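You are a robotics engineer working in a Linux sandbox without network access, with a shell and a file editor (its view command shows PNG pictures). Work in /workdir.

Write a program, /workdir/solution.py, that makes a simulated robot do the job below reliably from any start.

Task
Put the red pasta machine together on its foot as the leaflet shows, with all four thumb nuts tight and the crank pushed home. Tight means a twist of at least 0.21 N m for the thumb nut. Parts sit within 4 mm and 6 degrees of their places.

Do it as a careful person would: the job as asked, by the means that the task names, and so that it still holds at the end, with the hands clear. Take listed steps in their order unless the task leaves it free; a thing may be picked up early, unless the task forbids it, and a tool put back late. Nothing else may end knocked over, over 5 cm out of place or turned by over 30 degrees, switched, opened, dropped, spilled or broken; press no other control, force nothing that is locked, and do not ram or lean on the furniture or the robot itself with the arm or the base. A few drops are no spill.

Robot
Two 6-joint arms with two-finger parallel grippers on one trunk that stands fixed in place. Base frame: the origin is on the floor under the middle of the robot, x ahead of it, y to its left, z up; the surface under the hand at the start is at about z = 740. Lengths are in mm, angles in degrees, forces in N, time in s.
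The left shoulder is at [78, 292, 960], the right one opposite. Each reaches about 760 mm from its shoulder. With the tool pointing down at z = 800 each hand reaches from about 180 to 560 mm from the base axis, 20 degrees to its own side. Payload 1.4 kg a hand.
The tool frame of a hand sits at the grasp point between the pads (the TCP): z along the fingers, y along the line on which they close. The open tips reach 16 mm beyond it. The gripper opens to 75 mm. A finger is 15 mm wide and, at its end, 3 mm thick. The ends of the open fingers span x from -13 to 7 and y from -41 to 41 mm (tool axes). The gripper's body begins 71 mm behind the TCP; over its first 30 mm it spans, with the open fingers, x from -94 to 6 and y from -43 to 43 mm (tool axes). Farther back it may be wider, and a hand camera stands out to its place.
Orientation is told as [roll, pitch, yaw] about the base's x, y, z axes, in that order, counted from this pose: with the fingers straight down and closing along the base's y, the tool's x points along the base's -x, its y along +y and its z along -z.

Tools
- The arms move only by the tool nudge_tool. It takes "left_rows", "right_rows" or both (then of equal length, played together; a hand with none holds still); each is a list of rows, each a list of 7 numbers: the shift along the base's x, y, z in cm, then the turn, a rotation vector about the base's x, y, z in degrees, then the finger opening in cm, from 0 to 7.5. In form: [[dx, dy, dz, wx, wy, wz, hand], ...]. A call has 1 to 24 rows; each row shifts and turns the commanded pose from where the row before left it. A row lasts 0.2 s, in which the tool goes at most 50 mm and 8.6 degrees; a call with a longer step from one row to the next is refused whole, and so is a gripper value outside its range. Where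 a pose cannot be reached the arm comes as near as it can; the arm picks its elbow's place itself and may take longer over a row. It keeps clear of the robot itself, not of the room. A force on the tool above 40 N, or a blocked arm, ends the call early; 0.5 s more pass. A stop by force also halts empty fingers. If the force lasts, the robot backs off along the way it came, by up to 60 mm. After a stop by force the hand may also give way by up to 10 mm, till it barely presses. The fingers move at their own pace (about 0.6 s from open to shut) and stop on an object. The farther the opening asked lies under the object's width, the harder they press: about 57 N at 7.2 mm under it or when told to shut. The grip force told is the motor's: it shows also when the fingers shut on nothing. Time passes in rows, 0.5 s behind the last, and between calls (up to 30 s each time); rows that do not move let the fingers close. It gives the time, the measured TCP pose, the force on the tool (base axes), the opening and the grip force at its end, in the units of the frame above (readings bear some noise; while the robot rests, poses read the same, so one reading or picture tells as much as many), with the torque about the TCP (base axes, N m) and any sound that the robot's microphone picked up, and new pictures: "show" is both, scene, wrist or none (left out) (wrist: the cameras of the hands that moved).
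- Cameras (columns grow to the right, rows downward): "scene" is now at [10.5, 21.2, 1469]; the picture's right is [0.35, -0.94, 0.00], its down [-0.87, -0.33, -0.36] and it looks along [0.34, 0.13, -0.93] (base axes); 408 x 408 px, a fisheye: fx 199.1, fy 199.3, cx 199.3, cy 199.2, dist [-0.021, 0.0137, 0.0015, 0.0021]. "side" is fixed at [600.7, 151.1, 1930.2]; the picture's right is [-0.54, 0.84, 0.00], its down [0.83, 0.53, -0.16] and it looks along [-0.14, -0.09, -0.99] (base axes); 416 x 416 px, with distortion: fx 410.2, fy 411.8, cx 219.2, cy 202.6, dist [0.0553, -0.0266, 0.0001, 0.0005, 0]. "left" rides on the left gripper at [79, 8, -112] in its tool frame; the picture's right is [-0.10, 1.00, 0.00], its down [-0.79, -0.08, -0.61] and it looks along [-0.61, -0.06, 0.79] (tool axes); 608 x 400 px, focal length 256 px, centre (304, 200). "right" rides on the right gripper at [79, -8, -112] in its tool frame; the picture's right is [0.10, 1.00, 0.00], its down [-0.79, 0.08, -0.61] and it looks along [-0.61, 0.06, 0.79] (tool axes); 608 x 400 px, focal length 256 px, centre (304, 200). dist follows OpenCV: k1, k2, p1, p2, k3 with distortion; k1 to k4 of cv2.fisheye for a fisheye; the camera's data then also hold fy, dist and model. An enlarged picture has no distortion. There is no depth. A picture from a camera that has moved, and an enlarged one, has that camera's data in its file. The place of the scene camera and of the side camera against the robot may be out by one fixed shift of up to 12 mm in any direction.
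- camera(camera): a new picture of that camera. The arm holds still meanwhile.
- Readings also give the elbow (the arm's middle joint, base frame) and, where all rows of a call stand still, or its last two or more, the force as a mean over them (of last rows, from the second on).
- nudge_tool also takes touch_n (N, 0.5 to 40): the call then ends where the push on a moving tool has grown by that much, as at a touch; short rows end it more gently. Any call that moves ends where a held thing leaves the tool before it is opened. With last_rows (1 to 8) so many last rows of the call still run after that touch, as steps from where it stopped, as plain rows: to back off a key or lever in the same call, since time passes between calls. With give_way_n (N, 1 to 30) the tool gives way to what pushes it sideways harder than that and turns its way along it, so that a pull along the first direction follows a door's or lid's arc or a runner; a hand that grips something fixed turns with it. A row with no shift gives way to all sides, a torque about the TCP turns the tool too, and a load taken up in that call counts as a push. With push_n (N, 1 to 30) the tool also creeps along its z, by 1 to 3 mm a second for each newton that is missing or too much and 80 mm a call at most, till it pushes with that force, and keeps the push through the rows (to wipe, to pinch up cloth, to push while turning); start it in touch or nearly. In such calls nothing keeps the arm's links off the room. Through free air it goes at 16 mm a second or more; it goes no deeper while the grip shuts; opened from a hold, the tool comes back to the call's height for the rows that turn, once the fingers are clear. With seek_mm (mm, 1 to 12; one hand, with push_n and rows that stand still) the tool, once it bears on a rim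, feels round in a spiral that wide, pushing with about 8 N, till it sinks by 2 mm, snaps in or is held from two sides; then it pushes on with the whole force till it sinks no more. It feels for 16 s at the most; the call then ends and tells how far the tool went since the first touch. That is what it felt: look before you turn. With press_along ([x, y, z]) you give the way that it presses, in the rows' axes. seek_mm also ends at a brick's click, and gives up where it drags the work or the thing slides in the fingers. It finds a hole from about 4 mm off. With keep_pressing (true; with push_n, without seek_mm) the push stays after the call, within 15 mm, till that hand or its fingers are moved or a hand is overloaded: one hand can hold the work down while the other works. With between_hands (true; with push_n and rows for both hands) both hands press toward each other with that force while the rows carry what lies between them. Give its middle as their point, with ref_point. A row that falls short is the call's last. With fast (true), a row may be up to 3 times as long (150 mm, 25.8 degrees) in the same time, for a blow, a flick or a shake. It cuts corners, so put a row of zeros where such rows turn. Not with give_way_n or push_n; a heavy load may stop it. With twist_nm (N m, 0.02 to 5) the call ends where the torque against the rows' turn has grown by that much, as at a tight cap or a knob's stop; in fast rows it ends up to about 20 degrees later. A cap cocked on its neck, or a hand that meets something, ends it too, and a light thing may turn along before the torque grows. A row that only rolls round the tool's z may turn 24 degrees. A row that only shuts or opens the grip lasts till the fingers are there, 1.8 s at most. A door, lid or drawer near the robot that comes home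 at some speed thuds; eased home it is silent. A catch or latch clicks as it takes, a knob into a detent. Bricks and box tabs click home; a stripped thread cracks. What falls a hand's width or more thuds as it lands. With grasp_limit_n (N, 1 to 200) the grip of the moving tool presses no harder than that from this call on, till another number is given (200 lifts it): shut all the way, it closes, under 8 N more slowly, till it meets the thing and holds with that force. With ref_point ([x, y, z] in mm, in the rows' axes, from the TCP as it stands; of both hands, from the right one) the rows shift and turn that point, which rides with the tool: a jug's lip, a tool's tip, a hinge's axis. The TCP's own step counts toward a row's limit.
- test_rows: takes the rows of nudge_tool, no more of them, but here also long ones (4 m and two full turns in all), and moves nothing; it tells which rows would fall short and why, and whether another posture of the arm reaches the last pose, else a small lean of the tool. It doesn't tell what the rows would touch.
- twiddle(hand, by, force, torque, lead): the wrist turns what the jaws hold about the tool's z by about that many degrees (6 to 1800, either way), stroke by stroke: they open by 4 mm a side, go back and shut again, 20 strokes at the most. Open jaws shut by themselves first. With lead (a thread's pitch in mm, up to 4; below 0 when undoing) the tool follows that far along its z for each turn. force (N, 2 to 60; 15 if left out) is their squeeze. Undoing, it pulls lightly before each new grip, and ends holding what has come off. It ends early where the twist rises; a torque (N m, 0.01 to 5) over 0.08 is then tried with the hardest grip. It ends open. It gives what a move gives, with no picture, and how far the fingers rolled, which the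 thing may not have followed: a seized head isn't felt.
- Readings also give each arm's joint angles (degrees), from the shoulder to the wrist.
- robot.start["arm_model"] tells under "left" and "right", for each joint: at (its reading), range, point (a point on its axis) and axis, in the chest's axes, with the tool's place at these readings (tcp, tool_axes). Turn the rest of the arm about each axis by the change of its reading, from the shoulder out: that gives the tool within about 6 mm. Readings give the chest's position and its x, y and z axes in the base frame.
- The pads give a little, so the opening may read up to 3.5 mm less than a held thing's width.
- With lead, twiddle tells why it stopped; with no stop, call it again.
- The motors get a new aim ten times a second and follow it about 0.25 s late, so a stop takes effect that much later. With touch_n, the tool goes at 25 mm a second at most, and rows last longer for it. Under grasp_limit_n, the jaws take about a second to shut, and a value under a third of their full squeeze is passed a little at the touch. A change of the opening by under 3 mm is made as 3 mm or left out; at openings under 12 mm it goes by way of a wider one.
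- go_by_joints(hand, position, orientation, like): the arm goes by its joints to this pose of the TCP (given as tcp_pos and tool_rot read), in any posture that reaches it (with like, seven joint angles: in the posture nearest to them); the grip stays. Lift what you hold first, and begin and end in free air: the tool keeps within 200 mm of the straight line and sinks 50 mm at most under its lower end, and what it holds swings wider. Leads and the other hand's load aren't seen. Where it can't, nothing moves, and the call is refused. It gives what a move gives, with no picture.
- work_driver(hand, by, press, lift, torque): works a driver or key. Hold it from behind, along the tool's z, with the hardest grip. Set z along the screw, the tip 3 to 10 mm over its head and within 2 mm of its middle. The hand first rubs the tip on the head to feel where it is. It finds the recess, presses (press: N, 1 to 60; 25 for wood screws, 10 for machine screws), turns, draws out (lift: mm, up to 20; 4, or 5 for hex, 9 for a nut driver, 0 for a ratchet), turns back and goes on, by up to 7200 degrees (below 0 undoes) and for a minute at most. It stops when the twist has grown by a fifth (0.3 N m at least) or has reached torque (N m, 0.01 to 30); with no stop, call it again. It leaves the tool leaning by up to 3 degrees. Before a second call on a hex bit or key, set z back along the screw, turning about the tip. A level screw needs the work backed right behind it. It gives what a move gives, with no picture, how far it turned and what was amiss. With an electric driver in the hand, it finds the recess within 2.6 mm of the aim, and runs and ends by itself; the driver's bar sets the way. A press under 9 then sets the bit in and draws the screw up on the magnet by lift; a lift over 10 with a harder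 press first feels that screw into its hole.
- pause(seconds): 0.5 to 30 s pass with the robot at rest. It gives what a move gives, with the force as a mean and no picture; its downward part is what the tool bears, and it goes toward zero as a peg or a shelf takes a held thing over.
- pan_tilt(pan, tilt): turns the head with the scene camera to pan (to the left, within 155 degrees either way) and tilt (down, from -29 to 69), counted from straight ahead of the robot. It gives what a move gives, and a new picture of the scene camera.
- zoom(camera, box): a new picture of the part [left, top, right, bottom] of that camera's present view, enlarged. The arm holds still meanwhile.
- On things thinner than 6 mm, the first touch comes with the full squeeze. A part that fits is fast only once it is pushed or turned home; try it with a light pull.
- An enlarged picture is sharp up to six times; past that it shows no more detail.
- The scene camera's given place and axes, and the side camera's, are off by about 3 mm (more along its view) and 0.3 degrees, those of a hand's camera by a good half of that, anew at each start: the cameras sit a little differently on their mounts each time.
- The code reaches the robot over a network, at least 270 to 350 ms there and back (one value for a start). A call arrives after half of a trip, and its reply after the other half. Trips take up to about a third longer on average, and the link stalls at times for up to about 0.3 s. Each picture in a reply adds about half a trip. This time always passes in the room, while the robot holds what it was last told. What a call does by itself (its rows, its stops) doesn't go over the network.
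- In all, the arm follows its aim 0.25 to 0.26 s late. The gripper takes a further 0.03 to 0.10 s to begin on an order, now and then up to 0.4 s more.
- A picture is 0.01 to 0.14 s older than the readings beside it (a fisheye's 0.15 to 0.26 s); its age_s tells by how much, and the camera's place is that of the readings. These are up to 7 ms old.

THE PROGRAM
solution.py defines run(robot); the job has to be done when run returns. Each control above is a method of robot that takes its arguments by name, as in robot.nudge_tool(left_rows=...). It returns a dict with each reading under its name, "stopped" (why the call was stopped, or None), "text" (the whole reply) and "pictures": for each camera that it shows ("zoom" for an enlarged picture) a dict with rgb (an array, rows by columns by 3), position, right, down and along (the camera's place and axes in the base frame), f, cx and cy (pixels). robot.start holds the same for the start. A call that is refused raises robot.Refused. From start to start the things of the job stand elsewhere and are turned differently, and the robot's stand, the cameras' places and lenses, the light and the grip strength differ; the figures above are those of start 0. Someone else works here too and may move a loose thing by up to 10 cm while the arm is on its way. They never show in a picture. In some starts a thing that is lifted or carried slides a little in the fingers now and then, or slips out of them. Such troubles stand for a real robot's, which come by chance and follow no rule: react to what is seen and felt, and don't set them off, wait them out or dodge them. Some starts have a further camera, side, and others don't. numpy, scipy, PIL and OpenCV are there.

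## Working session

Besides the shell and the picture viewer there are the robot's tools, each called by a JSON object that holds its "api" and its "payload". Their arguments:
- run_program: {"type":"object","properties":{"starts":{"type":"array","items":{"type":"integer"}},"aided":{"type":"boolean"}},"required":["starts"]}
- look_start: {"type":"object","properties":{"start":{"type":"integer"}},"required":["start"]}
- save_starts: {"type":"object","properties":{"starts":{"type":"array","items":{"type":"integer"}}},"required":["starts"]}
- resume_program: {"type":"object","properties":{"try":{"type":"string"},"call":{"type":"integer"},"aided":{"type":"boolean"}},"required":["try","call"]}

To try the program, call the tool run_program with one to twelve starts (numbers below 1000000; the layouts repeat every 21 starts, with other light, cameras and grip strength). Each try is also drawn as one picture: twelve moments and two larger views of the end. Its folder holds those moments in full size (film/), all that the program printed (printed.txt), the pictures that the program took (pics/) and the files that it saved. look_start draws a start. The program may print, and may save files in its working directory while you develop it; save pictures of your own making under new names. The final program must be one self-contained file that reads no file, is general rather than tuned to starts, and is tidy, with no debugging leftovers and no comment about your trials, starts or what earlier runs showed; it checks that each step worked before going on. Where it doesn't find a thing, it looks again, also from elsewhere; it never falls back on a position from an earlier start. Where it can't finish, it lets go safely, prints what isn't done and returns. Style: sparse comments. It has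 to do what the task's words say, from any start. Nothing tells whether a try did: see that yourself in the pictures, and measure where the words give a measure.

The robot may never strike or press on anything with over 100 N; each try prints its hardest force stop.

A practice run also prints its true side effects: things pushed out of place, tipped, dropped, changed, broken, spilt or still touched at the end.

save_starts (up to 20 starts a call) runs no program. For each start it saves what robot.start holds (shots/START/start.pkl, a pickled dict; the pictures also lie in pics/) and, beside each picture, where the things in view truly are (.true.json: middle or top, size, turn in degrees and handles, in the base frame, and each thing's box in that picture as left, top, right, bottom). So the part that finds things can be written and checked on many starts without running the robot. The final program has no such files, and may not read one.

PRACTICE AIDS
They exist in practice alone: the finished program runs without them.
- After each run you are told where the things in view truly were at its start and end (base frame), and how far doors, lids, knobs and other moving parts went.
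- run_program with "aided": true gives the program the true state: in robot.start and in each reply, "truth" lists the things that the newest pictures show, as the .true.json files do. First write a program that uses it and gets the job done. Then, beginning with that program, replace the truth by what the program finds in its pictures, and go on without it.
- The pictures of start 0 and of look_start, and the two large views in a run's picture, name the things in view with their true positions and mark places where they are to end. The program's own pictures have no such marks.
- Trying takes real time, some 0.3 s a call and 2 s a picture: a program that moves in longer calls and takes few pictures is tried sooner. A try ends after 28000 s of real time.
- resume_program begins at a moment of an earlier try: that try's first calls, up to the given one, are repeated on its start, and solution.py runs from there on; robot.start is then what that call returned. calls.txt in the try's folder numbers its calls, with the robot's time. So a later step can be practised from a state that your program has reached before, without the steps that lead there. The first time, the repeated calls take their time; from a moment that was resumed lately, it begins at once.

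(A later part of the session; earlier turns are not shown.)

```bash
cd /workdir; sed -n 1,158p src/g_plan.py
```

```text
# ---------------------------------------------------------------- grasps

PINCH = np.array([-1.0, 0.0, 9.0])
LENS, GAZE = np.array([79.0, 0.0, -112.0]), np.array([-0.61, 0.0, 0.79])
HANDLE = np.array([0.0, -30.0, -58.4])
X, Y, Z = EYE


def finger_balls():
    """Balls that fill a finger: centre, radius and the margin to keep."""
    balls = []
    for z in (14.5, 11.5, 8, 4, -1, -7, -14, -23, -34, -46, -58):
        far, inner, outer = (np.interp(-z, -FINGER[:, 0], FINGER[:, i]) for i in (1, 2, 3))
        r = (outer - inner) / 2
        count = int((FINGER_EDGE - far - 2 * r) / (1.6 * r + 2)) + 2
        balls += [(x, inner + r, z, r, 0.04 * (14.5 - z)) for x in np.linspace(far + r, FINGER_EDGE - r, count)]
    return np.array(balls)


FINGER_BALLS = finger_balls()
# Link, centre and radius with the margin to keep.
ARM_BALLS = np.array([(6, x, y, -77, 17) for x in np.linspace(-83, -5, 5) for y in np.linspace(-34, 34, 5)]
                     + [(6, -44, 0, z, 36) for z in (-105, -130, -155)] + [(6, -84, 0, -95, 20), (6, 85, 0, -120, 24)]
                     + [(6, x, 0, -122, 13) for x in (0, 18, 36, 54)]
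                     + [(4, 0, 0, 0, 46), (3, 70, 0, -74, 50), (3, 60, 0, -30, 48), (3, 0, 0, 0, 50), (2, 0, 0, 0, 55)]
                     + [(2, x, 0, 60, 48) for x in (40, 90, 140, 190)] + [(1, 0, 0, z, 52) for z in (80, 140, 200)], float)


def carried(places, points):
    """Points as each of an array of poses carries them."""
    return np.einsum('nij,kj->nki', places[:, :3, :3], points, optimize=True) + places[:, None, :3, 3]


def finger_centres(tools, widths):
    sides = [carried(tools, FINGER_BALLS[:, :3] * (1, s, 1)) + (s * widths / 2 * tools[:, :3, 1].T).T[:, None] for s in BOTH]
    return np.concatenate(sides, 1)


def sites(kind):
    """Where a part can be pinched: point, closing axis, width, cost, and whether that serves only to fetch it."""
    def signed(*values):
        return sorted({s * v for v in values for s in BOTH})

    def around(point, axis, width, cost, step=15, rough=False):
        return [(point, rot(axis * a) @ X, width, cost, rough) for a in range(0, 180, step)]

    if kind in FRAMES:
        return ([((x, 0, z), Y, 22, abs(x) / 12 + (z > 50), abs(x) > 35) for x in signed(0, 16, 30, 47) for z in (54, 47)]
                + [((x, 0, 31), Y, 22, 4, True) for x in signed(47)]
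                + [((0, 19, 30), X, 32 if kind == 'dial frame' else 22, 5, True), ((0, -2, 31), Z, 62, 5, False)])
    if kind == 'chute':
        return [((0, y, z), X, 52, abs(y) / 12 + z - 9, abs(y) > 45) for y in signed(0, 20, 40, 58) for z in (8, 9.5, 11)]
    if kind == 'scraper':
        return ([((0, y, z), X, 4, abs(y) / 20 + z / 3 - 3, abs(y) > 50) for y in signed(0, 20, 40, 66) for z in (10, 12)]
                + [((x, y, 7.5), Z, 15, 5, False) for x in signed(3) for y in signed(0, 40)])
    if kind == 'bearing':
        return ([((x, 0, z), Y, 14, 1.5 * (x == 0) + z / 4 - 5, False) for x in signed(0, 6.5) for z in (21, 24)]
                + [((0, 0, z), X, 23, 2, False) for z in (12, 22)] + [((0, 0, 6), Y, 14, 2, False), ((0, 0, 15), Z, 30, 4, True)])
    if kind == 'roller':
        return [s for y in signed(0, 14, 35, 62) for s in around((0, y, 0), Y, 25, abs(y) / 7, 12, abs(y) > 20)]
    if kind == 'yoke':
        return ([((x, 0, 24.5), Y, 22, abs(x) / 12, abs(x) > 35) for x in signed(0, 16, 30, 47)]
                + [((x, 0, 26.4), Z, 11, 5, False) for x in signed(14)])
    if kind == 'nut':
        return around((0, 0, 12), Z, 27.5, 0) + [((0, 0, 8.5), Z, 17, 3, True)]
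    if kind == 'hopper':
        return ([((0, y, z), Y, 3.2, 1, False) for y in signed(71.7) for z in (24, 28)]
                + [((0, y, 33), X, 58.8, 1 + abs(y) / 20, False) for y in signed(0, 25, 50)]
                + [((s * 25.2, y, 28), ry(s * 20) @ X, 2.6, 3 + abs(y) / 25, False) for s in BOTH for y in signed(0, 40)])
    return (around((0, -9, 0), Y, 20, 2, 15, True) + around(HANDLE, Y, 19.2, 1, 10) + around(HANDLE - 16 * Y, Y, 19.2, 2, 10)
            + [((0, -7.5, z), Y, 4.7, 2, True) for z in (-20, -32)])


class Grasps:
    """Tool poses in a part's frame that pinch it without touching it elsewhere."""

    def __init__(self, kind):
        rows = []
        for point, axis, width, cost, rough in sites(kind):
            first = unit(np.cross(axis, Z if abs(axis[2]) < 0.999 else Y))
            backs = (0,) if kind == 'chute' else (0, 3)
            for along, y, back in itertools.product([rot(axis * a) @ first for a in range(0, 360, 9)], (axis, -axis), backs):
                turn = np.c_[np.cross(y, along), y, along]
                rows.append((pose(turn, point - turn @ PINCH - back * along), width, cost + back / 2, rough))
        tools, widths, costs, rough = map(np.array, zip(*rows))
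        free = (SHAPES[kind].distance(finger_centres(tools, widths + 4)) > np.tile(FINGER_BALLS[:, 3], 2) + 0.3).all(1)
        near = ARM_BALLS[ARM_BALLS[:, 0] == 6]
        free &= (SHAPES[kind].distance(carried(tools, near[:, 1:4])) > near[:, 4]).all(1)
        if kind == 'scraper':
            ends = carried(np.linalg.inv(tools), np.array([(0, -83, 7), (0, 83, 7)])) - LENS
            costs = costs + 4 * ~((unit(ends) @ GAZE > 0.82) & (ends[..., 0] > -70)).any(1)
        self.tools, self.widths, self.costs, self.rough = tools[free], widths[free], costs[free], rough[free]
        self.grips, self.spans = self.tools, self.widths

    def slanted(self, shape, reached):
        """The same grips, taken at a slant: the part turns as the pads close on it."""
        angles = np.array([(a, b) for a in (0, -15, 15, -29, 29, -42, 42) for b in (0, -20, 20, -40, 40) if 0 < np.hypot(a, b) < 52])
        tools = self.tools[:, None] @ np.array([nudged(np.eye(4), (0, 0, 0, a, 0, b), PINCH) for a, b in angles])
        i, j = np.nonzero(reached(tools))
        tools, spans, caught = tools[i, j], np.full(len(i), np.inf), np.zeros((len(i), 2), bool)
        pads = np.tile((FINGER_BALLS[:, 2] < 10) & (FINGER_BALLS[:, 2] > -8), 2)
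        for extra in np.arange(44, -8, -4):
            gaps = shape.distance(finger_centres(tools, (self.widths[i] + extra).clip(0))) - np.tile(FINGER_BALLS[:, 3], 2)
            spans = np.where((gaps.min(1) > -0.3) & ((extra == 44) | (spans == self.widths[i] + extra + 4)), self.widths[i] + extra, spans)
            caught |= (pads & (gaps < -0.5)).reshape(len(i), 2, len(FINGER_BALLS)).any(2)
        good = caught.all(1) & (spans < 68)
        other, i, j = copy.copy(self), i[good], j[good]
        other.tools, other.spans, other.grips, other.widths = tools[good], spans[good], self.tools[i], self.widths[i]
        other.costs, other.rough = self.costs[i] + 2 + (norm(angles[j] * (1, 0.7), axis=1) / 13) ** 2, np.ones(len(i), bool)
        return other


def way_out(tools):
    """The steepest way up that keeps the fingers in their planes."""
    y = tools[..., :3, 1]
    return unit(UP - y * y[..., 2:] - 0.05 * tools[..., :3, 2])


def raised(tools, by):
    tools = tools.copy()
    tools[..., :3, 3] += by
    return tools


# ---------------------------------------------------------------- planning

ROOMY, HOVER, OTHER_ARM = 10.0, 45.0, 265.0
PARK = np.array([-8.0, -25, 108, 75, 90, 0])
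ALOFT = np.array([-6.0, -25, 100, 25, 90, 0])


class Target:
    """A pose to bring a part to, from so far along a direction; the hand may have to shift on from there."""

    def __init__(self, place, cost=0.0, entry=30.0, way=UP, seat=None, turned=False, onward=None):
        self.place, self.cost, self.entry, self.way = place, cost, entry, way
        self.seat, self.final, self.turned, self.onward = seat, seat is not None, turned, onward

    def gate(self):
        return shifted(self.place, (self.entry - 14) * self.way)

    def adopt(self, place, axis):
        """Takes over how a part is turned about an axis round which it looks the same."""
        turn = pose(rot(axis * (rotvec(inv(self.place) @ place) @ axis)))
        self.place, self.seat = self.place @ turn, self.seat @ turn


class Move:
    """A pinch, told in the part's frame, and where the part goes with it."""

    def __init__(self, arm, grasps, index, gap, target, cost):
        self.arm, self.gap, self.target, self.cost = arm, gap, target, cost
        self.tool, self.grip, self.rough = grasps.tools[index], grasps.grips[index], grasps.rough[index]
        self.width, self.span = grasps.widths[index], grasps.spans[index]
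```

```bash
cd /workdir; cat src/f_bench.py
```

```text
# ---------------------------------------------------------------- what stands on the table

FRAMES = ('dial frame', 'crank frame')
PARTS = {'dial frame': 1, 'crank frame': 1, 'chute': 1, 'scraper': 2, 'bearing': 4, 'roller': 2, 'yoke': 2, 'nut': 4,
         'hopper': 1, 'crank': 1}
MAIN_MATERIAL = {'dial frame': RED, 'crank frame': RED, 'yoke': RED, 'bearing': BRASS, 'scraper': BLUE, 'crank': WOOD,
                 'chute': PALE, 'hopper': PALE, 'roller': PALE, 'nut': BLACK}
# After how many degrees about the upright a part looks the same again.
PERIOD = {'scraper': 180, 'bearing': 180, 'roller': 180, 'yoke': 180, 'hopper': 180, 'nut': 30}
# The ways a part can lie, the usual one first.
FRAME_RESTS = [EYE, rx(90), rx(-70), rx(180), ry(90)]
RESTS = {'dial frame': FRAME_RESTS, 'crank frame': FRAME_RESTS, 'chute': [EYE, ry(90), ry(206)],
         'scraper': [EYE, ry(90), ry(180)], 'bearing': [EYE, rx(90), ry(90), rx(180)], 'roller': [EYE],
         'yoke': [EYE, rx(90), rx(168)], 'nut': [EYE, rx(180), rx(90)], 'hopper': [EYE, rx(180), ry(70)],
         'crank': [ry(-90), ry(90)]}


def nearest_rest(thing):
    return max(RESTS[thing.kind], key=lambda rest: rest[2] @ thing.place[2, :3])


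def levelled(thing):
    """The turn of a part that lies flat about as this one does."""
    rest = nearest_rest(thing)
    return rz(yaw_of(thing.place[:3, :3] @ rest.T)) @ rest


class Sighting:
    def __init__(self, view, kind, place, fit):
        area, agreement, self.shown, _ = view.match(SHAPES[kind], [place], 0)[0]
        self.kind, self.place, self.fit, self.quality, self.agreement = kind, place, fit, fit.quality, agreement
        self.score, self.outline = area * fit.quality, fit.count * (fit.quality - 0.55) / view.scale(fit.centre)
        self.good = agreement > 0.2 and fit.quality > 0.52 and agreement + fit.quality > 0.95 and self.shown > 0.12


class Bench:
    """The table, the walls beside it and the things on it."""

    def __init__(self):
        self.things, self.phantoms, self.fixtures, self.walls, self.table = [], [], {}, [], None

    @property
    def foot(self):
        return self.fixtures['foot']

    def bodies(self, but=()):
        return [t.body() for t in [*self.fixtures.values(), *self.things] if t not in but]

    def missing(self):
        kinds = [t.kind for t in self.things]
        short = [kind for kind, count in PARTS.items() if kinds.count(kind) < count]
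        return list(dict.fromkeys([*FRAMES, *short])) if set(short) & set(FRAMES) else short

    def on_table(self, points, margin=0.0):
        place, half = self.table
        return (np.abs(apply(inv(place), points)[..., :2]) < half - margin).all(-1)

    def floor(self, points):
        """The height of what a thing would rest on, under each point."""
        if 'rack' not in self.fixtures:
            return np.full(points.shape[:-1], TABLE_Z)
        board = SHAPES['rack'].pieces[0].high
        return TABLE_Z + board[2] * (np.abs(apply(inv(self.fixtures['rack'].place), points)) < board)[..., :2].all(-1)

    def rested(self, shape, turn, at, rock=False):
        """The pose of a shape that rests with its middle above a point; with rock, it tips along its length."""
        places = []
        for tip in np.arange(-14, 15, 1.0) if rock else [0]:
            tipped = rot(unit(np.cross(UP, turn[:, 1])) * tip) @ turn
            place = pose(tipped, np.r_[at[:2], 0] - tipped @ shape.middle)
            points = apply(place, shape.at if rock else shape.corners)
            lift = np.max((self.floor(points) if rock else TABLE_Z) - points[:, 2])
            places.append((lift, shifted(place, lift * UP)))
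        return min(places, key=lambda p: p[0])[1]

    def near_rack(self, shape, place):
        return self.floor(apply(place, shape.at[::4])).max() > TABLE_Z

    def slid(self, view, shape, place, shift):
        """The place moved over the table so that it shifts by so many pixels."""
        middle = apply(place, shape.middle)
        return shifted(place, view.ground(view.pixels(middle) + shift, middle[2]) - middle)

    def sight(self, view, kind, place, screens, sway=0.0):
        """Settles a guess at a part on the picture's edges and rates it; sway is the camera's doubt in height."""
        shape = SHAPES[kind]
        middle = apply(place, shape.middle)
        raised = shifted(place, view.ground(view.pixels(middle), middle[2] + 8) - middle)
        loose = kind in ('scraper', 'roller') and self.near_rack(shape, raised)
        place = raised if loose else place
        first, tilt = int(np.clip(4 * view.scale(place[:3, 3]), 6, 14)), 0.3 + sway / 2
        for _ in range(1 + loose):
            if loose:
                level = rot(np.cross(UP, place[:3, 1]) * np.degrees(place[2, 1])) @ place[:3, :3]
                pixel = view.pixels(apply(place, shape.middle))
                for _ in range(2):
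                    place = self.rested(shape, level, view.ground(pixel, apply(place, shape.middle)[2]), True)
            doubt = spread(rz(yaw_of(place)), 6, 6, 0.3 + sway * (1 + loose), tilt + 3 * loose,
                           tilt + 10 * loose * (kind == 'scraper'), 8)
            fit = view.fit([(shape, place)], doubt, screens, reaches=(first, first * 2 // 3, 4))
            place = fit.motion @ place
        return Sighting(view, kind, place, fit)

    def settle(self, view, kind, place, screens, doubt):
        """The same for a part whose place is known within some mm."""
        first = int(np.clip(1.5 * doubt * view.scale(place[:3, 3]), 6, 16))
        tilt = 0.3 * doubt + 4 * (kind == 'scraper')
        covariance = spread(rz(yaw_of(place)), doubt, doubt, 0.5 * doubt, 0.3 * doubt, tilt, doubt)
        fit = view.fit([(SHAPES[kind], place)], covariance, screens, reaches=(first, first * 2 // 3, 5, 4))
        return Sighting(view, kind, fit.motion @ place, fit)

    def refind(self, view, thing, screens, doubt):
        """The best sighting of a part that lies within some mm of where it was, and at about the same height."""
        starts, height = [thing.place], thing.middle()[2]
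        for reach, step in ((4.5, 0), (2, 1), (1.5, 0.6), (1, 0.3))[:4 if doubt > 3 else 2]:
            middle = apply(starts[-1], thing.shape.middle)
            places = [nudged(starts[-1], np.r_[0, 0, 0, yaw * UP], middle) for yaw in np.unique(np.array([-1, 0, 1]) * step * doubt)]
            (*_, shift), best = max(zip(view.match(thing.shape, places, reach * doubt), places), key=lambda r: r[0][0] * (1 + r[0][1]))
            starts.append(self.slid(view, thing.shape, best, shift))
        middle = apply(starts[-1], thing.shape.middle)
        starts += [shifted(starts[-1], view.ground(view.pixels(middle), height + s * 0.8 * doubt) - middle) for s in BOTH]
        return max((self.settle(view, thing.kind, start, screens, doubt) for start in starts),
                   key=lambda s: s.score * (1 - 0.06 * ((apply(s.place, thing.shape.middle)[2] - height) / doubt) ** 2))

    def in_machine(self, thing):
        return thing.middle()[2] > TABLE_Z + 35 and (np.abs(apply(inv(self.foot.place), thing.middle())[:2]) < (88, 108)).all()

    def search(self, view, kind, turns, pixel, reach, screens, sway=0.0, tries=3):
        """The best sightings of a part in one of these turns, near a pixel."""
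        shape = SHAPES[kind]
        height = apply(self.rested(shape, turns[0], UP), shape.middle)[2]
        places = [self.rested(shape, turn, view.ground(pixel, height)) for turn in turns]
        ranked = sorted(zip(view.match(shape, places, reach), places), key=lambda r: -r[0][0])
        chosen = []
        for (area, agreement, _, shift), place in ranked:
            if len(chosen) < tries and area > 0.6 * ranked[0][0][0] and agreement > 0.15 and all(
                    norm(offset(place, other)[3:]) > 20 for other, _ in chosen):
                chosen.append((place, self.slid(view, shape, place, shift)))
        return [self.sight(view, kind, place, screens, sway) for _, place in chosen]

    def turns(self, kind, rest):
        step = min(30.0, 420 / SHAPES[kind].radius)
        period = PERIOD.get(kind, 360) if rest[2, 2] ** 2 > 0.99 else 360
        return [rz(yaw) @ rest for yaw in np.linspace(0, period, int(period / step), endpoint=False)]

    def prepare(self, view, screens):
        """Sets a picture up for finding parts: only the table counts, and not what is known on it."""
        view.classify()
        y, x = np.mgrid[:view.size[1]:4, :view.size[0]:4]
        within = self.on_table(view.ground(np.dstack([x, y]), TABLE_Z + 4), 2)
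        within = cv2.resize(np.uint8(within), tuple(view.size), interpolation=cv2.INTER_NEAREST)
        view.hidden |= (within == 0) & (view.like[RED] < 0) & (view.like[BLUE] < 0)
        view.hide([body for body in screens if body[0] is not SHAPES['rack']])
        if 'rack' in self.fixtures:
            board = np.zeros_like(view.hidden)
            view.paint(board, self.fixtures['rack'].body(), 1)
            view.like[WOOD][cv2.dilate(board, np.ones((5, 5), np.uint8)) > 0] = 0

    def discover(self, view, screens=(), sway=0.0, fallen=False):
        """Adds the missing parts that a picture shows; with fallen, also those that lie in another way."""
        screens = list(screens)
        self.prepare(view, self.bodies() + screens)
        found = []
        for material in dict.fromkeys(MAIN_MATERIAL.values()):
            spent = np.zeros_like(view.hidden)
            for _ in range(14):
                kinds = [k for k in self.missing() if MAIN_MATERIAL[k] == material]
                mask = np.uint8((view.like[material] > 0.2) & (view.hidden + spent == 0))
                count, labels, stats, centres = cv2.connectedComponentsWithStats(
                    cv2.morphologyEx(mask, cv2.MORPH_OPEN, np.ones((3, 3), np.uint8)))
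                if count < 2 or not kinds:
                    break
                blob = 1 + np.argmax(stats[1:, cv2.CC_STAT_AREA])
                if stats[blob, cv2.CC_STAT_AREA] < 40 * view.scale(view.ground(centres[blob])) ** 2:
                    break
                sightings = [s for kind in kinds for rest in RESTS[kind][:None if fallen else 1]
                             for s in self.search(view, kind, self.turns(kind, rest), centres[blob],
                                                  0.7 * SHAPES[kind].radius + 5, self.bodies() + screens, sway)]
                if globals().get('DEBUG'): print(material, view.ground(centres[blob]), stats[blob, 4], [(s.kind, round(s.agreement, 2), round(s.quality, 2), round(s.shown, 2), round(s.score)) for s in sightings])  # DEBUG
                least = (0.55 if material == BLACK else 0.3) * bool(fallen or sway)
                sightings = [s for s in sightings if s.good and s.shown > least and self.room_for(s)]
                if sightings:
                    best = max(sightings, key=lambda s: s.score)
                    found.append(Thing(best.kind, best.place))
                    found[-1].sighting = best
                    self.things.append(found[-1])
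                    view.hide([found[-1].body()])
                    view.hidden |= cv2.dilate(view.hidden, np.ones((7, 7), np.uint8)) & (labels == blob)
                else:
                    spent[labels == blob] = 1
        if any(t.kind in FRAMES for t in found):
            self.tell_frames_apart(view, [t for t in found if t.kind in FRAMES], screens)
        return found

    def room_for(self, sighting):
        points = apply(sighting.place, SHAPES[sighting.kind].at[::3])
        others = [body for body in self.bodies() if body[0] is not SHAPES['rack']]
        if any(t.kind == sighting.kind and norm(t.middle() - sighting.fit.centre) < 12 for t in self.phantoms):
            return False
        return self.on_table(points.mean(0)) and all(np.mean(s.distance(apply(inv(p), points)) < -2) < 0.2 for s, p in others)

    def find_fixture(self, view, kind, near, reach, yaws):
        shape = SHAPES[kind]
        for _ in range(2):
            places = [self.rested(shape, rz(yaw), near) for yaw in yaws]
            (_, agreement, _, shift), place = max(zip(view.match(shape, places, reach), places), key=lambda r: r[0][0])
            place, reach = self.slid(view, shape, place, shift), 30
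            near = apply(place, shape.middle)
        free = 10 if kind == 'foot' else 0.5
        fit = view.fit([(shape, place)], spread(EYE, 10, 10, free, 0.3, 0.3, 4), self.bodies(), reaches=(14, 9, 6, 4, 4))
        if agreement > 0.2 and fit.quality > 0.35:
            self.fixtures[kind] = Thing(kind, fit.motion @ place)
            self.fixtures[kind].sighting = (agreement, fit.quality)

    def find_table(self, view):
        green = cv2.morphologyEx(np.uint8(view.like[GREEN] > 0.6), cv2.MORPH_OPEN, np.ones((9, 9), np.uint8))
        _, labels, stats, _ = cv2.connectedComponentsWithStats(green)
        y, x = np.nonzero(labels == 1 + np.argmax(stats[1:, cv2.CC_STAT_AREA]))
        points = view.ground(np.c_[x, y][::7])
        centre, _, yaw = cv2.minAreaRect(np.float32(points[:, :2]))
        place = pose(rz((yaw + 45) % 90 - 45), (*centre, TABLE_Z))
        half = np.abs(apply(inv(place), points))[:, :2].max(0)
        self.table = place, half
        self.walls = [(place[:3, i], place[:3, i] @ place[:3, 3] + half[i]) for i in (0, 1)]

    def survey(self, view):
        """Reads the first picture of the whole table. The foot's known height sets the camera right."""
        self.find_table(view.classify())
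        self.prepare(view, [])
        self.find_fixture(view, 'foot', self.table[0][:3, 3], 300, np.arange(-30, 31, 3))
        if 'foot' not in self.fixtures:
            raise Trouble('the foot is not in sight')
        level = pose(rz(yaw_of(self.foot.place)), (*self.foot.place[:2, 3], TABLE_Z + FOOT_HEIGHT))
        view.place, self.foot.place = level @ inv(self.foot.place) @ view.place, level
        self.find_table(view)
        for kind, yaws in (('leaflet', np.arange(-20, 21, 2)), ('rack', np.arange(-45, 46, 3))):
            view.hide(self.bodies())
            self.find_fixture(view, kind, self.table[0][:3, 3] + (200 * (kind == 'leaflet'), 0, 0), 450, yaws)
        self.discover(view)

    def tell_frames_apart(self, view, frames, screens):
        """The side frames differ only in their boss, which may face away; evidence for kind and side adds up."""
        self.prepare(view, [*self.bodies(frames), *screens])
        for frame in frames:
            others = [*self.bodies([frame]), *screens]
            seen = [self.settle(view, kind, frame.place @ pose(rz(a)), others, 2) for kind in FRAMES for a in (0, 180)]
            log('     frames', [(round(s.score), round(s.outline), round(yaw_of(s.place))) for s in seen])  # DEBUG
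            if any(s.good for s in seen):
                frame.evidence += np.reshape([s.score + 6 * s.outline for s in seen], (2, 2)) * view.scale(frame.middle())
        both = [t for t in self.things if t.kind in FRAMES]
        orders = [kinds for kinds in itertools.permutations((0, 1), len(both))
                  if all(FRAMES[k] == t.kind for k, t in zip(kinds, both) if t.fitted)]
        for k, frame in zip(max(orders, key=lambda kinds: sum(t.evidence[k].max() for k, t in zip(kinds, both))), both):
            flip = not frame.fitted and frame.evidence[k, 1] > frame.evidence[k, 0]
            frame.become(FRAMES[k], frame.place @ pose(rz(180 * flip)))
            frame.evidence = np.roll(frame.evidence, int(flip), 1)
```

```bash
cd /workdir; grep -n "def classify" -A78 src/e_view.py; grep -h -B1 "TROUBLE the .* is gone" runs/021_start{41,37,21}/log.txt | grep " spot" | sed -E 's/array//g; s/ +/ /g' | cut -c1-120; python mont.py v/a.png 4 0.62 runs/021_start41/n/0050_spot.jpg runs/021_start37/n/00{66,79}_spot.jpg runs/021_start21/n/{0020,0061,0286,0300,0329}_spot.jpg
```

```text
174:    def classify(self):
175-        """Works out, per material, how well each pixel shows it: from -1 to 1."""
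176-        blank = self.rgb.max(2) == 0
177-        self.hidden = blank.astype(np.uint8)
178-        if self.like:
179-            return self
180-        logs = np.log(cv2.GaussianBlur(self.rgb.astype(np.float32), (0, 0), 0.8) + 4)
181-        features = [logs[..., 0] - logs[..., 1], logs[..., 2] - logs[..., 1], logs[..., 1]]
182-        red, blue, light = few = np.array([f[::5, ::5].ravel() for f in features])
183-        green = few[:, (red < 0.02) & (2 * red + blue < -0.15) & (blue < 0.1) & (light > 3.6)]
184-        table = np.median(green, 1) if green.shape[1] > 200 else np.float32((-0.12, -0.13, 4.5))
185-        odds = {}
186-        for material, numbers in COLOURS.items():
187-            off = sum(((f - (t + m)) / s) ** 2 for f, t, m, s in zip(features, table, numbers[::2], numbers[1::2]))
188-            odds[material] = (1 + off / 8) ** -5 / float(np.prod(numbers[1::2]))
189-        half = sum(odds.values()) / 2
190-        self.like = {material: np.where(blank, 0, p / half - 1) for material, p in odds.items()}
191-        self.like[MIRROR] = np.maximum(self.like[PALE], -0.3 * self.like[RED])
192-        return self
193-
194-    def paint(self, canvas, body, value=None, k=1.0, shift=0.0):
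195-        """Draws a body in its materials' numbers, or in one value."""
196-        shape, place = body
197-        eye = apply(inv(place), self.eye)
198-        for piece in sorted(shape.pieces, key=lambda p: -norm((p.low + p.high) / 2 - eye)):
199-            outline = np.int32((self.pixels(apply(place, piece.corners)) * k + shift).clip(-3e4, 3e4) * 16)
200-            cv2.fillConvexPoly(canvas, cv2.convexHull(outline), piece.material if value is None else value, cv2.LINE_8, 4)
201-
202-    def hide(self, bodies):
203-        """What these bodies cover tells nothing about anything else."""
204-        canvas = np.zeros_like(self.hidden)
205-        for body in bodies:
206-            self.paint(canvas, body, 1)
207-        self.hidden |= cv2.dilate(canvas, np.ones((3, 3), np.uint8))
208-
209-    def match(self, shape, places, reach):
210-        """Slides the shape's colours over the picture by up to reach mm, from each of the places.
211-
212-        Gives per place the area that agrees (mm2), its share of the part in view, that part's share and the shift."""
213-        middle = apply(places[0], shape.middle)
214-        scale, at = self.scale(middle), self.pixels(middle)
215-        k = min(1.0, 70 / (shape.radius * scale))
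216-        spans = [np.abs(self.pixels(apply(p, shape.corners)) - at).max() for p in places[::len(places) // 6 + 1]]
217-        half, slide = min(int(max(spans) * k * 1.15) + 3, 250), int(reach * scale * k)
218-        warp, size = np.c_[np.eye(2) * k, half + slide - at * k], (2 * (half + slide) + 1,) * 2
219-        seen = 1 - cv2.warpAffine(self.hidden, warp, size, flags=cv2.INTER_NEAREST, borderValue=1)
220-        window = np.dstack([cv2.warpAffine(self.like[m], warp, size) * seen - 0.08 * (1 - seen) for m in shape.materials])
221-        results = []
222-        for place in places:
223-            canvas = np.full((6 * half + 3,) * 2, ANY, np.uint8)
224-            self.paint(canvas, (shape, place), None, 3 * k, 3 * (half - at * k) + 1)
225-            canvas = canvas[1::3, 1::3]
226-            template = np.float32(canvas[..., None] == shape.materials)
227-            _, best, _, (x, y) = cv2.minMaxLoc(cv2.matchTemplate(np.float32(window), template, cv2.TM_CCORR))
228-            shown, whole = np.sum(seen[y:y + 2 * half + 1, x:x + 2 * half + 1][canvas != ANY]) + 1, template.sum() + 1
229-            results.append((best / (k * scale) ** 2, (best + 0.08 * (whole - shown)) / shown, shown / whole,
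230-                            (np.array([x, y]) - slide) / k))
231-        return results
232-
233-    def locate(self, shape, place, reach, depths, yaws):
234-        """Where the shape's colours fit best, up to reach mm across the view from a place."""
235-        centre = apply(place, shape.middle)
236-        ray = unit(centre - self.eye)
237-        places = [nudged(place, np.r_[ray * far, UP * yaw], centre) for far in depths for yaw in yaws]
238-        (*_, shift), best = max(zip(self.match(shape, places, reach), places), key=lambda r: r[0][0] * (1 + r[0][1]))
239-        return shifted(best, (self.rays(self.pixels(centre) + shift) - ray) * norm(centre - self.eye))
 50 104 spot [(([ 18.65, -219.77, 1.13, 1.74, -5.79, -1.84]), 'agree 0.56 q 0.30 shown 0.20')]
 66 140 spot [(([ -9.23, -39.54, -2.26, -1.05, 1.74, -4.43]), 'agree 0.00 q 0.25 shown 0.00')]
 79 167 spot [(([ -7.11, -39.88, 0.09, 2.67, 0.72, -4.58]), 'agree -0.00 q 0.24 shown 0.00')]
 20 48 spot [(([ 2.88, 0.37, 5.99, 0.19, -0.41, -0.92]), 'agree -0.07 q 0.52 shown 0.68')]
 61 131 spot [(([-43.7 , 9.28, -4.04, -0.5 , -0.19, 11.6 ]), 'agree -0.99 q 0.23 shown 0.02')]
 286 587 spot [(([ 1.31, -6.74, 3.4 , -0.67, 1.3 , -3.04]), 'agree 0.05 q 0.72 shown 1.00')]
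 300 611 spot [(([-8.3 , -5.01, 2.11, 0.18, 1.33, -0.01]), 'agree 0.14 q 0.72 shown 1.00')]
 329 652 spot [(([ -7.34, -14.08, 0.87, -1.34, -1.11, 1.43]), 'agree 0.07 q 0.34 shown 0.66')]
 405 752 spot [(([-7.57, -4.36, 2.23, 0.14, 1.08, 0.1 ]), 'agree 0.14 q 0.73 shown 0.99')]
 435 794 spot [(([ -6.71, -13.84, 1.47, -1.18, -0.68, 1.16]), 'agree 0.07 q 0.34 shown 0.66')]
 510 892 spot [(([-7. , -4.25, 2.21, 0.15, 1. , 0.22]), 'agree 0.11 q 0.72 shown 1.00')]
```

View /workdir/v/a.png

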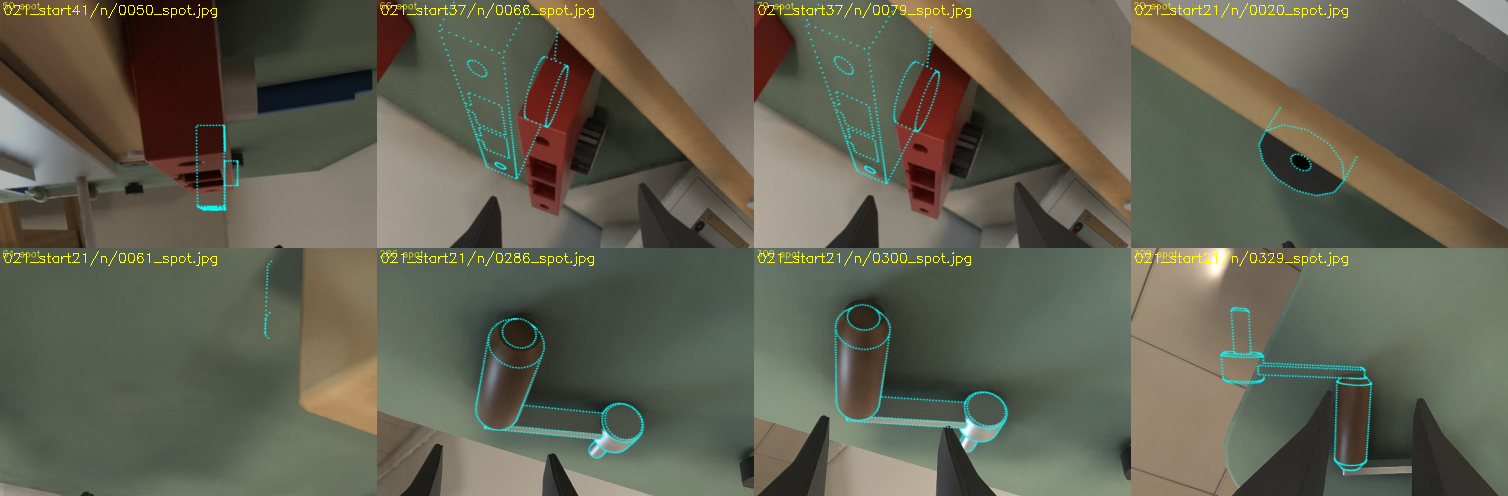

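```bash
cd /workdir; sed -n 1,173p src/e_view.py
```

```text
# ---------------------------------------------------------------- pictures

# Per material: log(R/G), log(B/G) and log brightness against the table's, each with its spread.
COLOURS = {GREEN: (0.01, 0.05, -0.01, 0.06, -0.15, 0.3), RED: (1.05, 0.25, -0.03, 0.1, -0.9, 0.45),
           BRASS: (0.3, 0.12, -0.65, 0.18, -0.3, 0.35), BLUE: (-0.25, 0.15, 0.55, 0.15, -0.6, 0.4),
           BLACK: (0.15, 0.06, 0.09, 0.06, -1.1, 0.3), WOOD: (0.4, 0.07, -0.2, 0.1, -0.15, 0.4),
           PALE: (0.15, 0.05, 0.07, 0.05, 0.3, 0.35)}


def to_pixels(picture, points):
    """Where points of the base frame lie in a picture as the robot gives it."""
    local = apply(inv(picture_place(picture)), points)
    off = norm(local[..., :2], axis=-1, keepdims=True) + 1e-9
    tangent = off / local[..., 2:]
    if picture.get('model') == 'fisheye':
        theta = np.arctan2(off, local[..., 2:])
        tangent = theta * np.polyval(np.r_[picture['dist'][::-1], 1], theta ** 2)
    return (picture['cx'], picture['cy']) + picture['f'] * tangent * local[..., :2] / off


def stitched(whole, tiles, f=1000):
    """One picture from enlarged parts of another, each brought to its exposure."""
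    corners = np.array([(np.array(c) - (t['cx'], t['cy'])) / t['f'] for t in tiles for c in (0, t['rgb'].shape[1::-1])])
    low = corners.min(0)
    size = tuple(((corners.max(0) - low) * f).astype(int))
    total = np.zeros((*size[::-1], 4), np.float32)
    for tile in tiles:
        view = View(tile, picture_place(whole))
        grid = np.mgrid[8:view.size[0]:12, 8:view.size[1]:12].reshape(2, -1).T
        at = to_pixels(whole, view.eye + 500 * view.rays(grid)).astype(int).clip(0, np.array(whole['rgb'].shape[1::-1]) - 1)
        gain = np.median((whole['rgb'][at[:, 1], at[:, 0]] + 1.0) / (view.rgb[grid[:, 1], grid[:, 0]] + 1.0), 0)
        weight = np.outer(*[np.minimum(np.arange(n), np.arange(n)[::-1]).clip(0, 20) ** 2 for n in view.size[::-1]])
        k = f / view.f
        total += cv2.warpAffine(np.float32(np.dstack([view.rgb * gain * weight[..., None], weight])),
                                np.c_[np.eye(2) * k, -view.centre * k - low * f - 0.5], size)
    rgb = (total[..., :3] / (total[..., 3:] + 1e-6)).clip(0, 255).astype(np.uint8)
    return {'rgb': rgb, 'f': f, 'cx': -low[0] * f, 'cy': -low[1] * f}


def depth_along(bodies, origin, rays):
    """How far each ray runs till it meets one of the bodies."""
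    depth = np.full(len(rays), np.inf)
    for shape, place in bodies:
        to = apply(place, shape.middle) - origin
        near = np.flatnonzero(to @ to - (rays @ to).clip(0) ** 2 < shape.radius ** 2)
        if len(near):
            depth[near] = np.minimum(depth[near], shape.cast(apply(inv(place), origin), rays[near] @ place[:3, :3])[0])
    return depth


class Fit:
    def __init__(self, motion, centre, information, quality, count):
        self.motion, self.centre, self.information, self.quality, self.count = motion, centre, information, quality, count
        self.twist = twist_at(motion, centre)


class View:
    """A picture without distortion, the place it was taken from, and balls that stand for the arms in its way."""

    def __init__(self, picture, place):
        self.place, self.f, self.rgb = place, picture['f'], picture['rgb']
        self.centre, self.size = np.array([picture['cx'], picture['cy']]) - 0.5, np.array(self.rgb.shape[1::-1])
        self.tone = cv2.GaussianBlur(np.sqrt(self.rgb.astype(np.float32) / 255), (0, 0), 0.7)
        self.like = self.hidden = None
        self.balls = np.zeros((0, 4))

    @property
    def eye(self):
        return self.place[:3, 3]

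    def pixels(self, points):
        local = (points - self.eye) @ self.place[:3, :3]
        return self.f * local[..., :2] / local[..., 2:].clip(5) + self.centre

    def rays(self, pixels):
        return unit(np.insert((np.asarray(pixels) - self.centre) / self.f, 2, 1, -1)) @ self.place[:3, :3].T

    def ground(self, pixels, z=TABLE_Z):
        rays = self.rays(pixels)
        return self.eye + rays * (z - self.eye[2]) / np.minimum(rays[..., 2:], -0.02)

    def inside(self, pixels, margin=3):
        return ((pixels > margin) & (pixels < self.size - 1 - margin)).all(-1)

    def scale(self, point):
        return self.f / max((point - self.eye) @ self.place[:3, 2], 20)

    def open_to(self, points, screens):
        """Which of the points nothing covers."""
        far, rays, to = norm(points - self.eye, axis=1), unit(points - self.eye), self.balls[:, :3] - self.eye
        along = rays @ to.T
        shaded = (np.sum(to * to, 1) - along ** 2 < self.balls[:, 3] ** 2) & (along < far[:, None])
        return ~shaded.any(1) & (depth_along(screens, self.eye, rays) > far - 0.6)

    def shows(self, body, screens):
        points = apply(body[1], body[0].at)
        return np.mean(self.inside(self.pixels(points)) & self.open_to(points, screens)) > 0.25

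    def edges(self, bodies, screens=()):
        """The points on the bodies' edges that can be seen: place, pixel, normal in the picture and length in pixels."""
        found = []
        for shape, place in bodies:
            to = apply(inv(place), self.eye) - shape.at
            a, b = np.sum(to * shape.n1, 1) > 0, np.sum(to * shape.n2, 1) > 0
            i = np.where(shape.crease, a | b, a != b)
            found.append(np.c_[apply(place, shape.at[i]), (shape.tangent * shape.length[:, None])[i] @ place[:3, :3].T])
        points, spans = np.hsplit(np.vstack(found), 2)
        pixels = self.pixels(points)
        along = self.pixels(points + spans) - pixels
        i = np.flatnonzero(self.inside(pixels) & (norm(along, axis=1) > 0.1))
        i = i[self.open_to(points[i], [*bodies, *screens])]
        return points[i], pixels[i], unit(along[i])[:, ::-1] * (1, -1), norm(along[i], axis=1)

    def steps_near(self, pixels, normals, reach):
        """The three strongest steps in colour across each edge point: how far off, and how sure."""
        across, tangents = np.arange(-reach - 1, reach + 2)[:, None], normals[:, None, ::-1] * (-1, 1)
        colour = 0
        for k in (-1.5, 0, 1.5):
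            at = (pixels[:, None] + normals[:, None] * across + k * tangents).astype(np.float32)
            colour = colour + cv2.remap(self.tone, at, None, cv2.INTER_LINEAR, borderMode=cv2.BORDER_REPLICATE) / 3
        g = norm(colour[:, 2:] - colour[:, :-2], axis=2)
        tops = np.where((g[:, 1:-1] > g[:, 2:]) & (g[:, 1:-1] >= g[:, :-2]), g[:, 1:-1], 0)
        j = np.argsort(-tops, 1)[:, :3]
        a, b, c, top = (np.take_along_axis(m, j + k, 1) for m, k in ((g, 0), (g, 1), (g, 2), (tops, 0)))
        return j + 1 - reach + np.clip(0.5 * (a - c) / (a - 2 * b + c - 1e-9), -0.5, 0.5), top ** 2 / (top ** 2 + 0.03 ** 2)

    def measure(self, bodies, screens, pivot, reach):
        """Per edge point: the steps near it, how it shifts with a twist about pivot, and its length in pixels."""
        points, pixels, normals, lengths = self.edges(bodies, screens)
        if len(points) < 6:
            return np.zeros((0, 13))
        local = apply(inv(self.place), points)
        slope = np.c_[normals, -np.sum(normals * local[:, :2], 1) / local[:, 2]] * self.f / local[:, 2:] @ self.place[:3, :3].T
        return np.c_[(*self.steps_near(pixels, normals, reach), slope, np.radians(np.cross(points - pivot, slope)), lengths)]

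    def fit(self, bodies, covariance, screens=(), start=np.eye(4), reaches=(12, 7, 4, 4), partner=None):
        """The rigid motion that lays the bodies' edges on the picture's; covariance holds about the first one's middle."""
        centre = apply(bodies[0][1], bodies[0][0].middle)
        prior, motion, views = np.linalg.inv(covariance), start, [self] + [partner] * bool(partner)
        for reach in reaches:
            pivot = apply(motion, centre)
            found = [view.measure([(s, motion @ p) for s, p in bodies], screens, pivot, reach) for view in views]
            off, sure, slope, lengths = np.hsplit(np.vstack(found), (3, 6, 12))
            if not len(off):
                return Fit(motion, centre, np.zeros((6, 6)), 0.0, 0)
            so_far, step, share = np.r_[pivot - centre, rotvec(motion)], np.zeros(6), np.minimum(lengths[:, 0] / 8, 1)
            for sigma in np.geomspace(reach / 2, max(0.8, reach / 6), 6):
                weights = sure * np.exp(-0.5 * ((off - (slope @ step)[:, None]) / sigma) ** 2)
                weights /= weights.sum(1, keepdims=True) + 0.1
                information = slope.T @ (slope * (weights.sum(1) * share)[:, None]) / sigma ** 2
                pull = slope.T @ (np.sum(weights * off, 1) * share) / sigma ** 2
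                step = np.linalg.solve(information + prior, pull - prior @ so_far)
            motion = nudged(motion, step, pivot)
        lengths = np.concatenate([rows[:, 12] * (self.scale(centre) / view.scale(centre)) ** 0.7 for rows, view in zip(found, views)])
        return Fit(motion, centre, information, np.average(weights.sum(1), weights=lengths), lengths.sum())

    def colour_fit(self, body, screens):
        """How much of a body shows its colours, less what doesn't (mm2)."""
        shape, place = body
        pixels = self.pixels(apply(place, shape.corners))
        low, high = pixels.min(0).clip(0, self.size - 1), pixels.max(0).clip(0, self.size - 1)
        step = max(1.0, np.sqrt(np.prod(high - low) / 2500))
        pixels = np.mgrid[low[0]:high[0]:step, low[1]:high[1]:step].reshape(2, -1).T
        rays = self.rays(pixels)
        depth, material = shape.cast(apply(inv(place), self.eye), rays @ place[:3, :3])
        i = np.flatnonzero(np.isfinite(depth))
        i = i[self.open_to(self.eye + rays[i] * depth[i, None], screens)]
        x, y = np.int32(pixels[i] + 0.5).T
        area = (step / self.scale(apply(place, shape.middle))) ** 2
        return area * sum(self.like[m][y, x][material[i] == m].sum() for m in shape.materials)
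```

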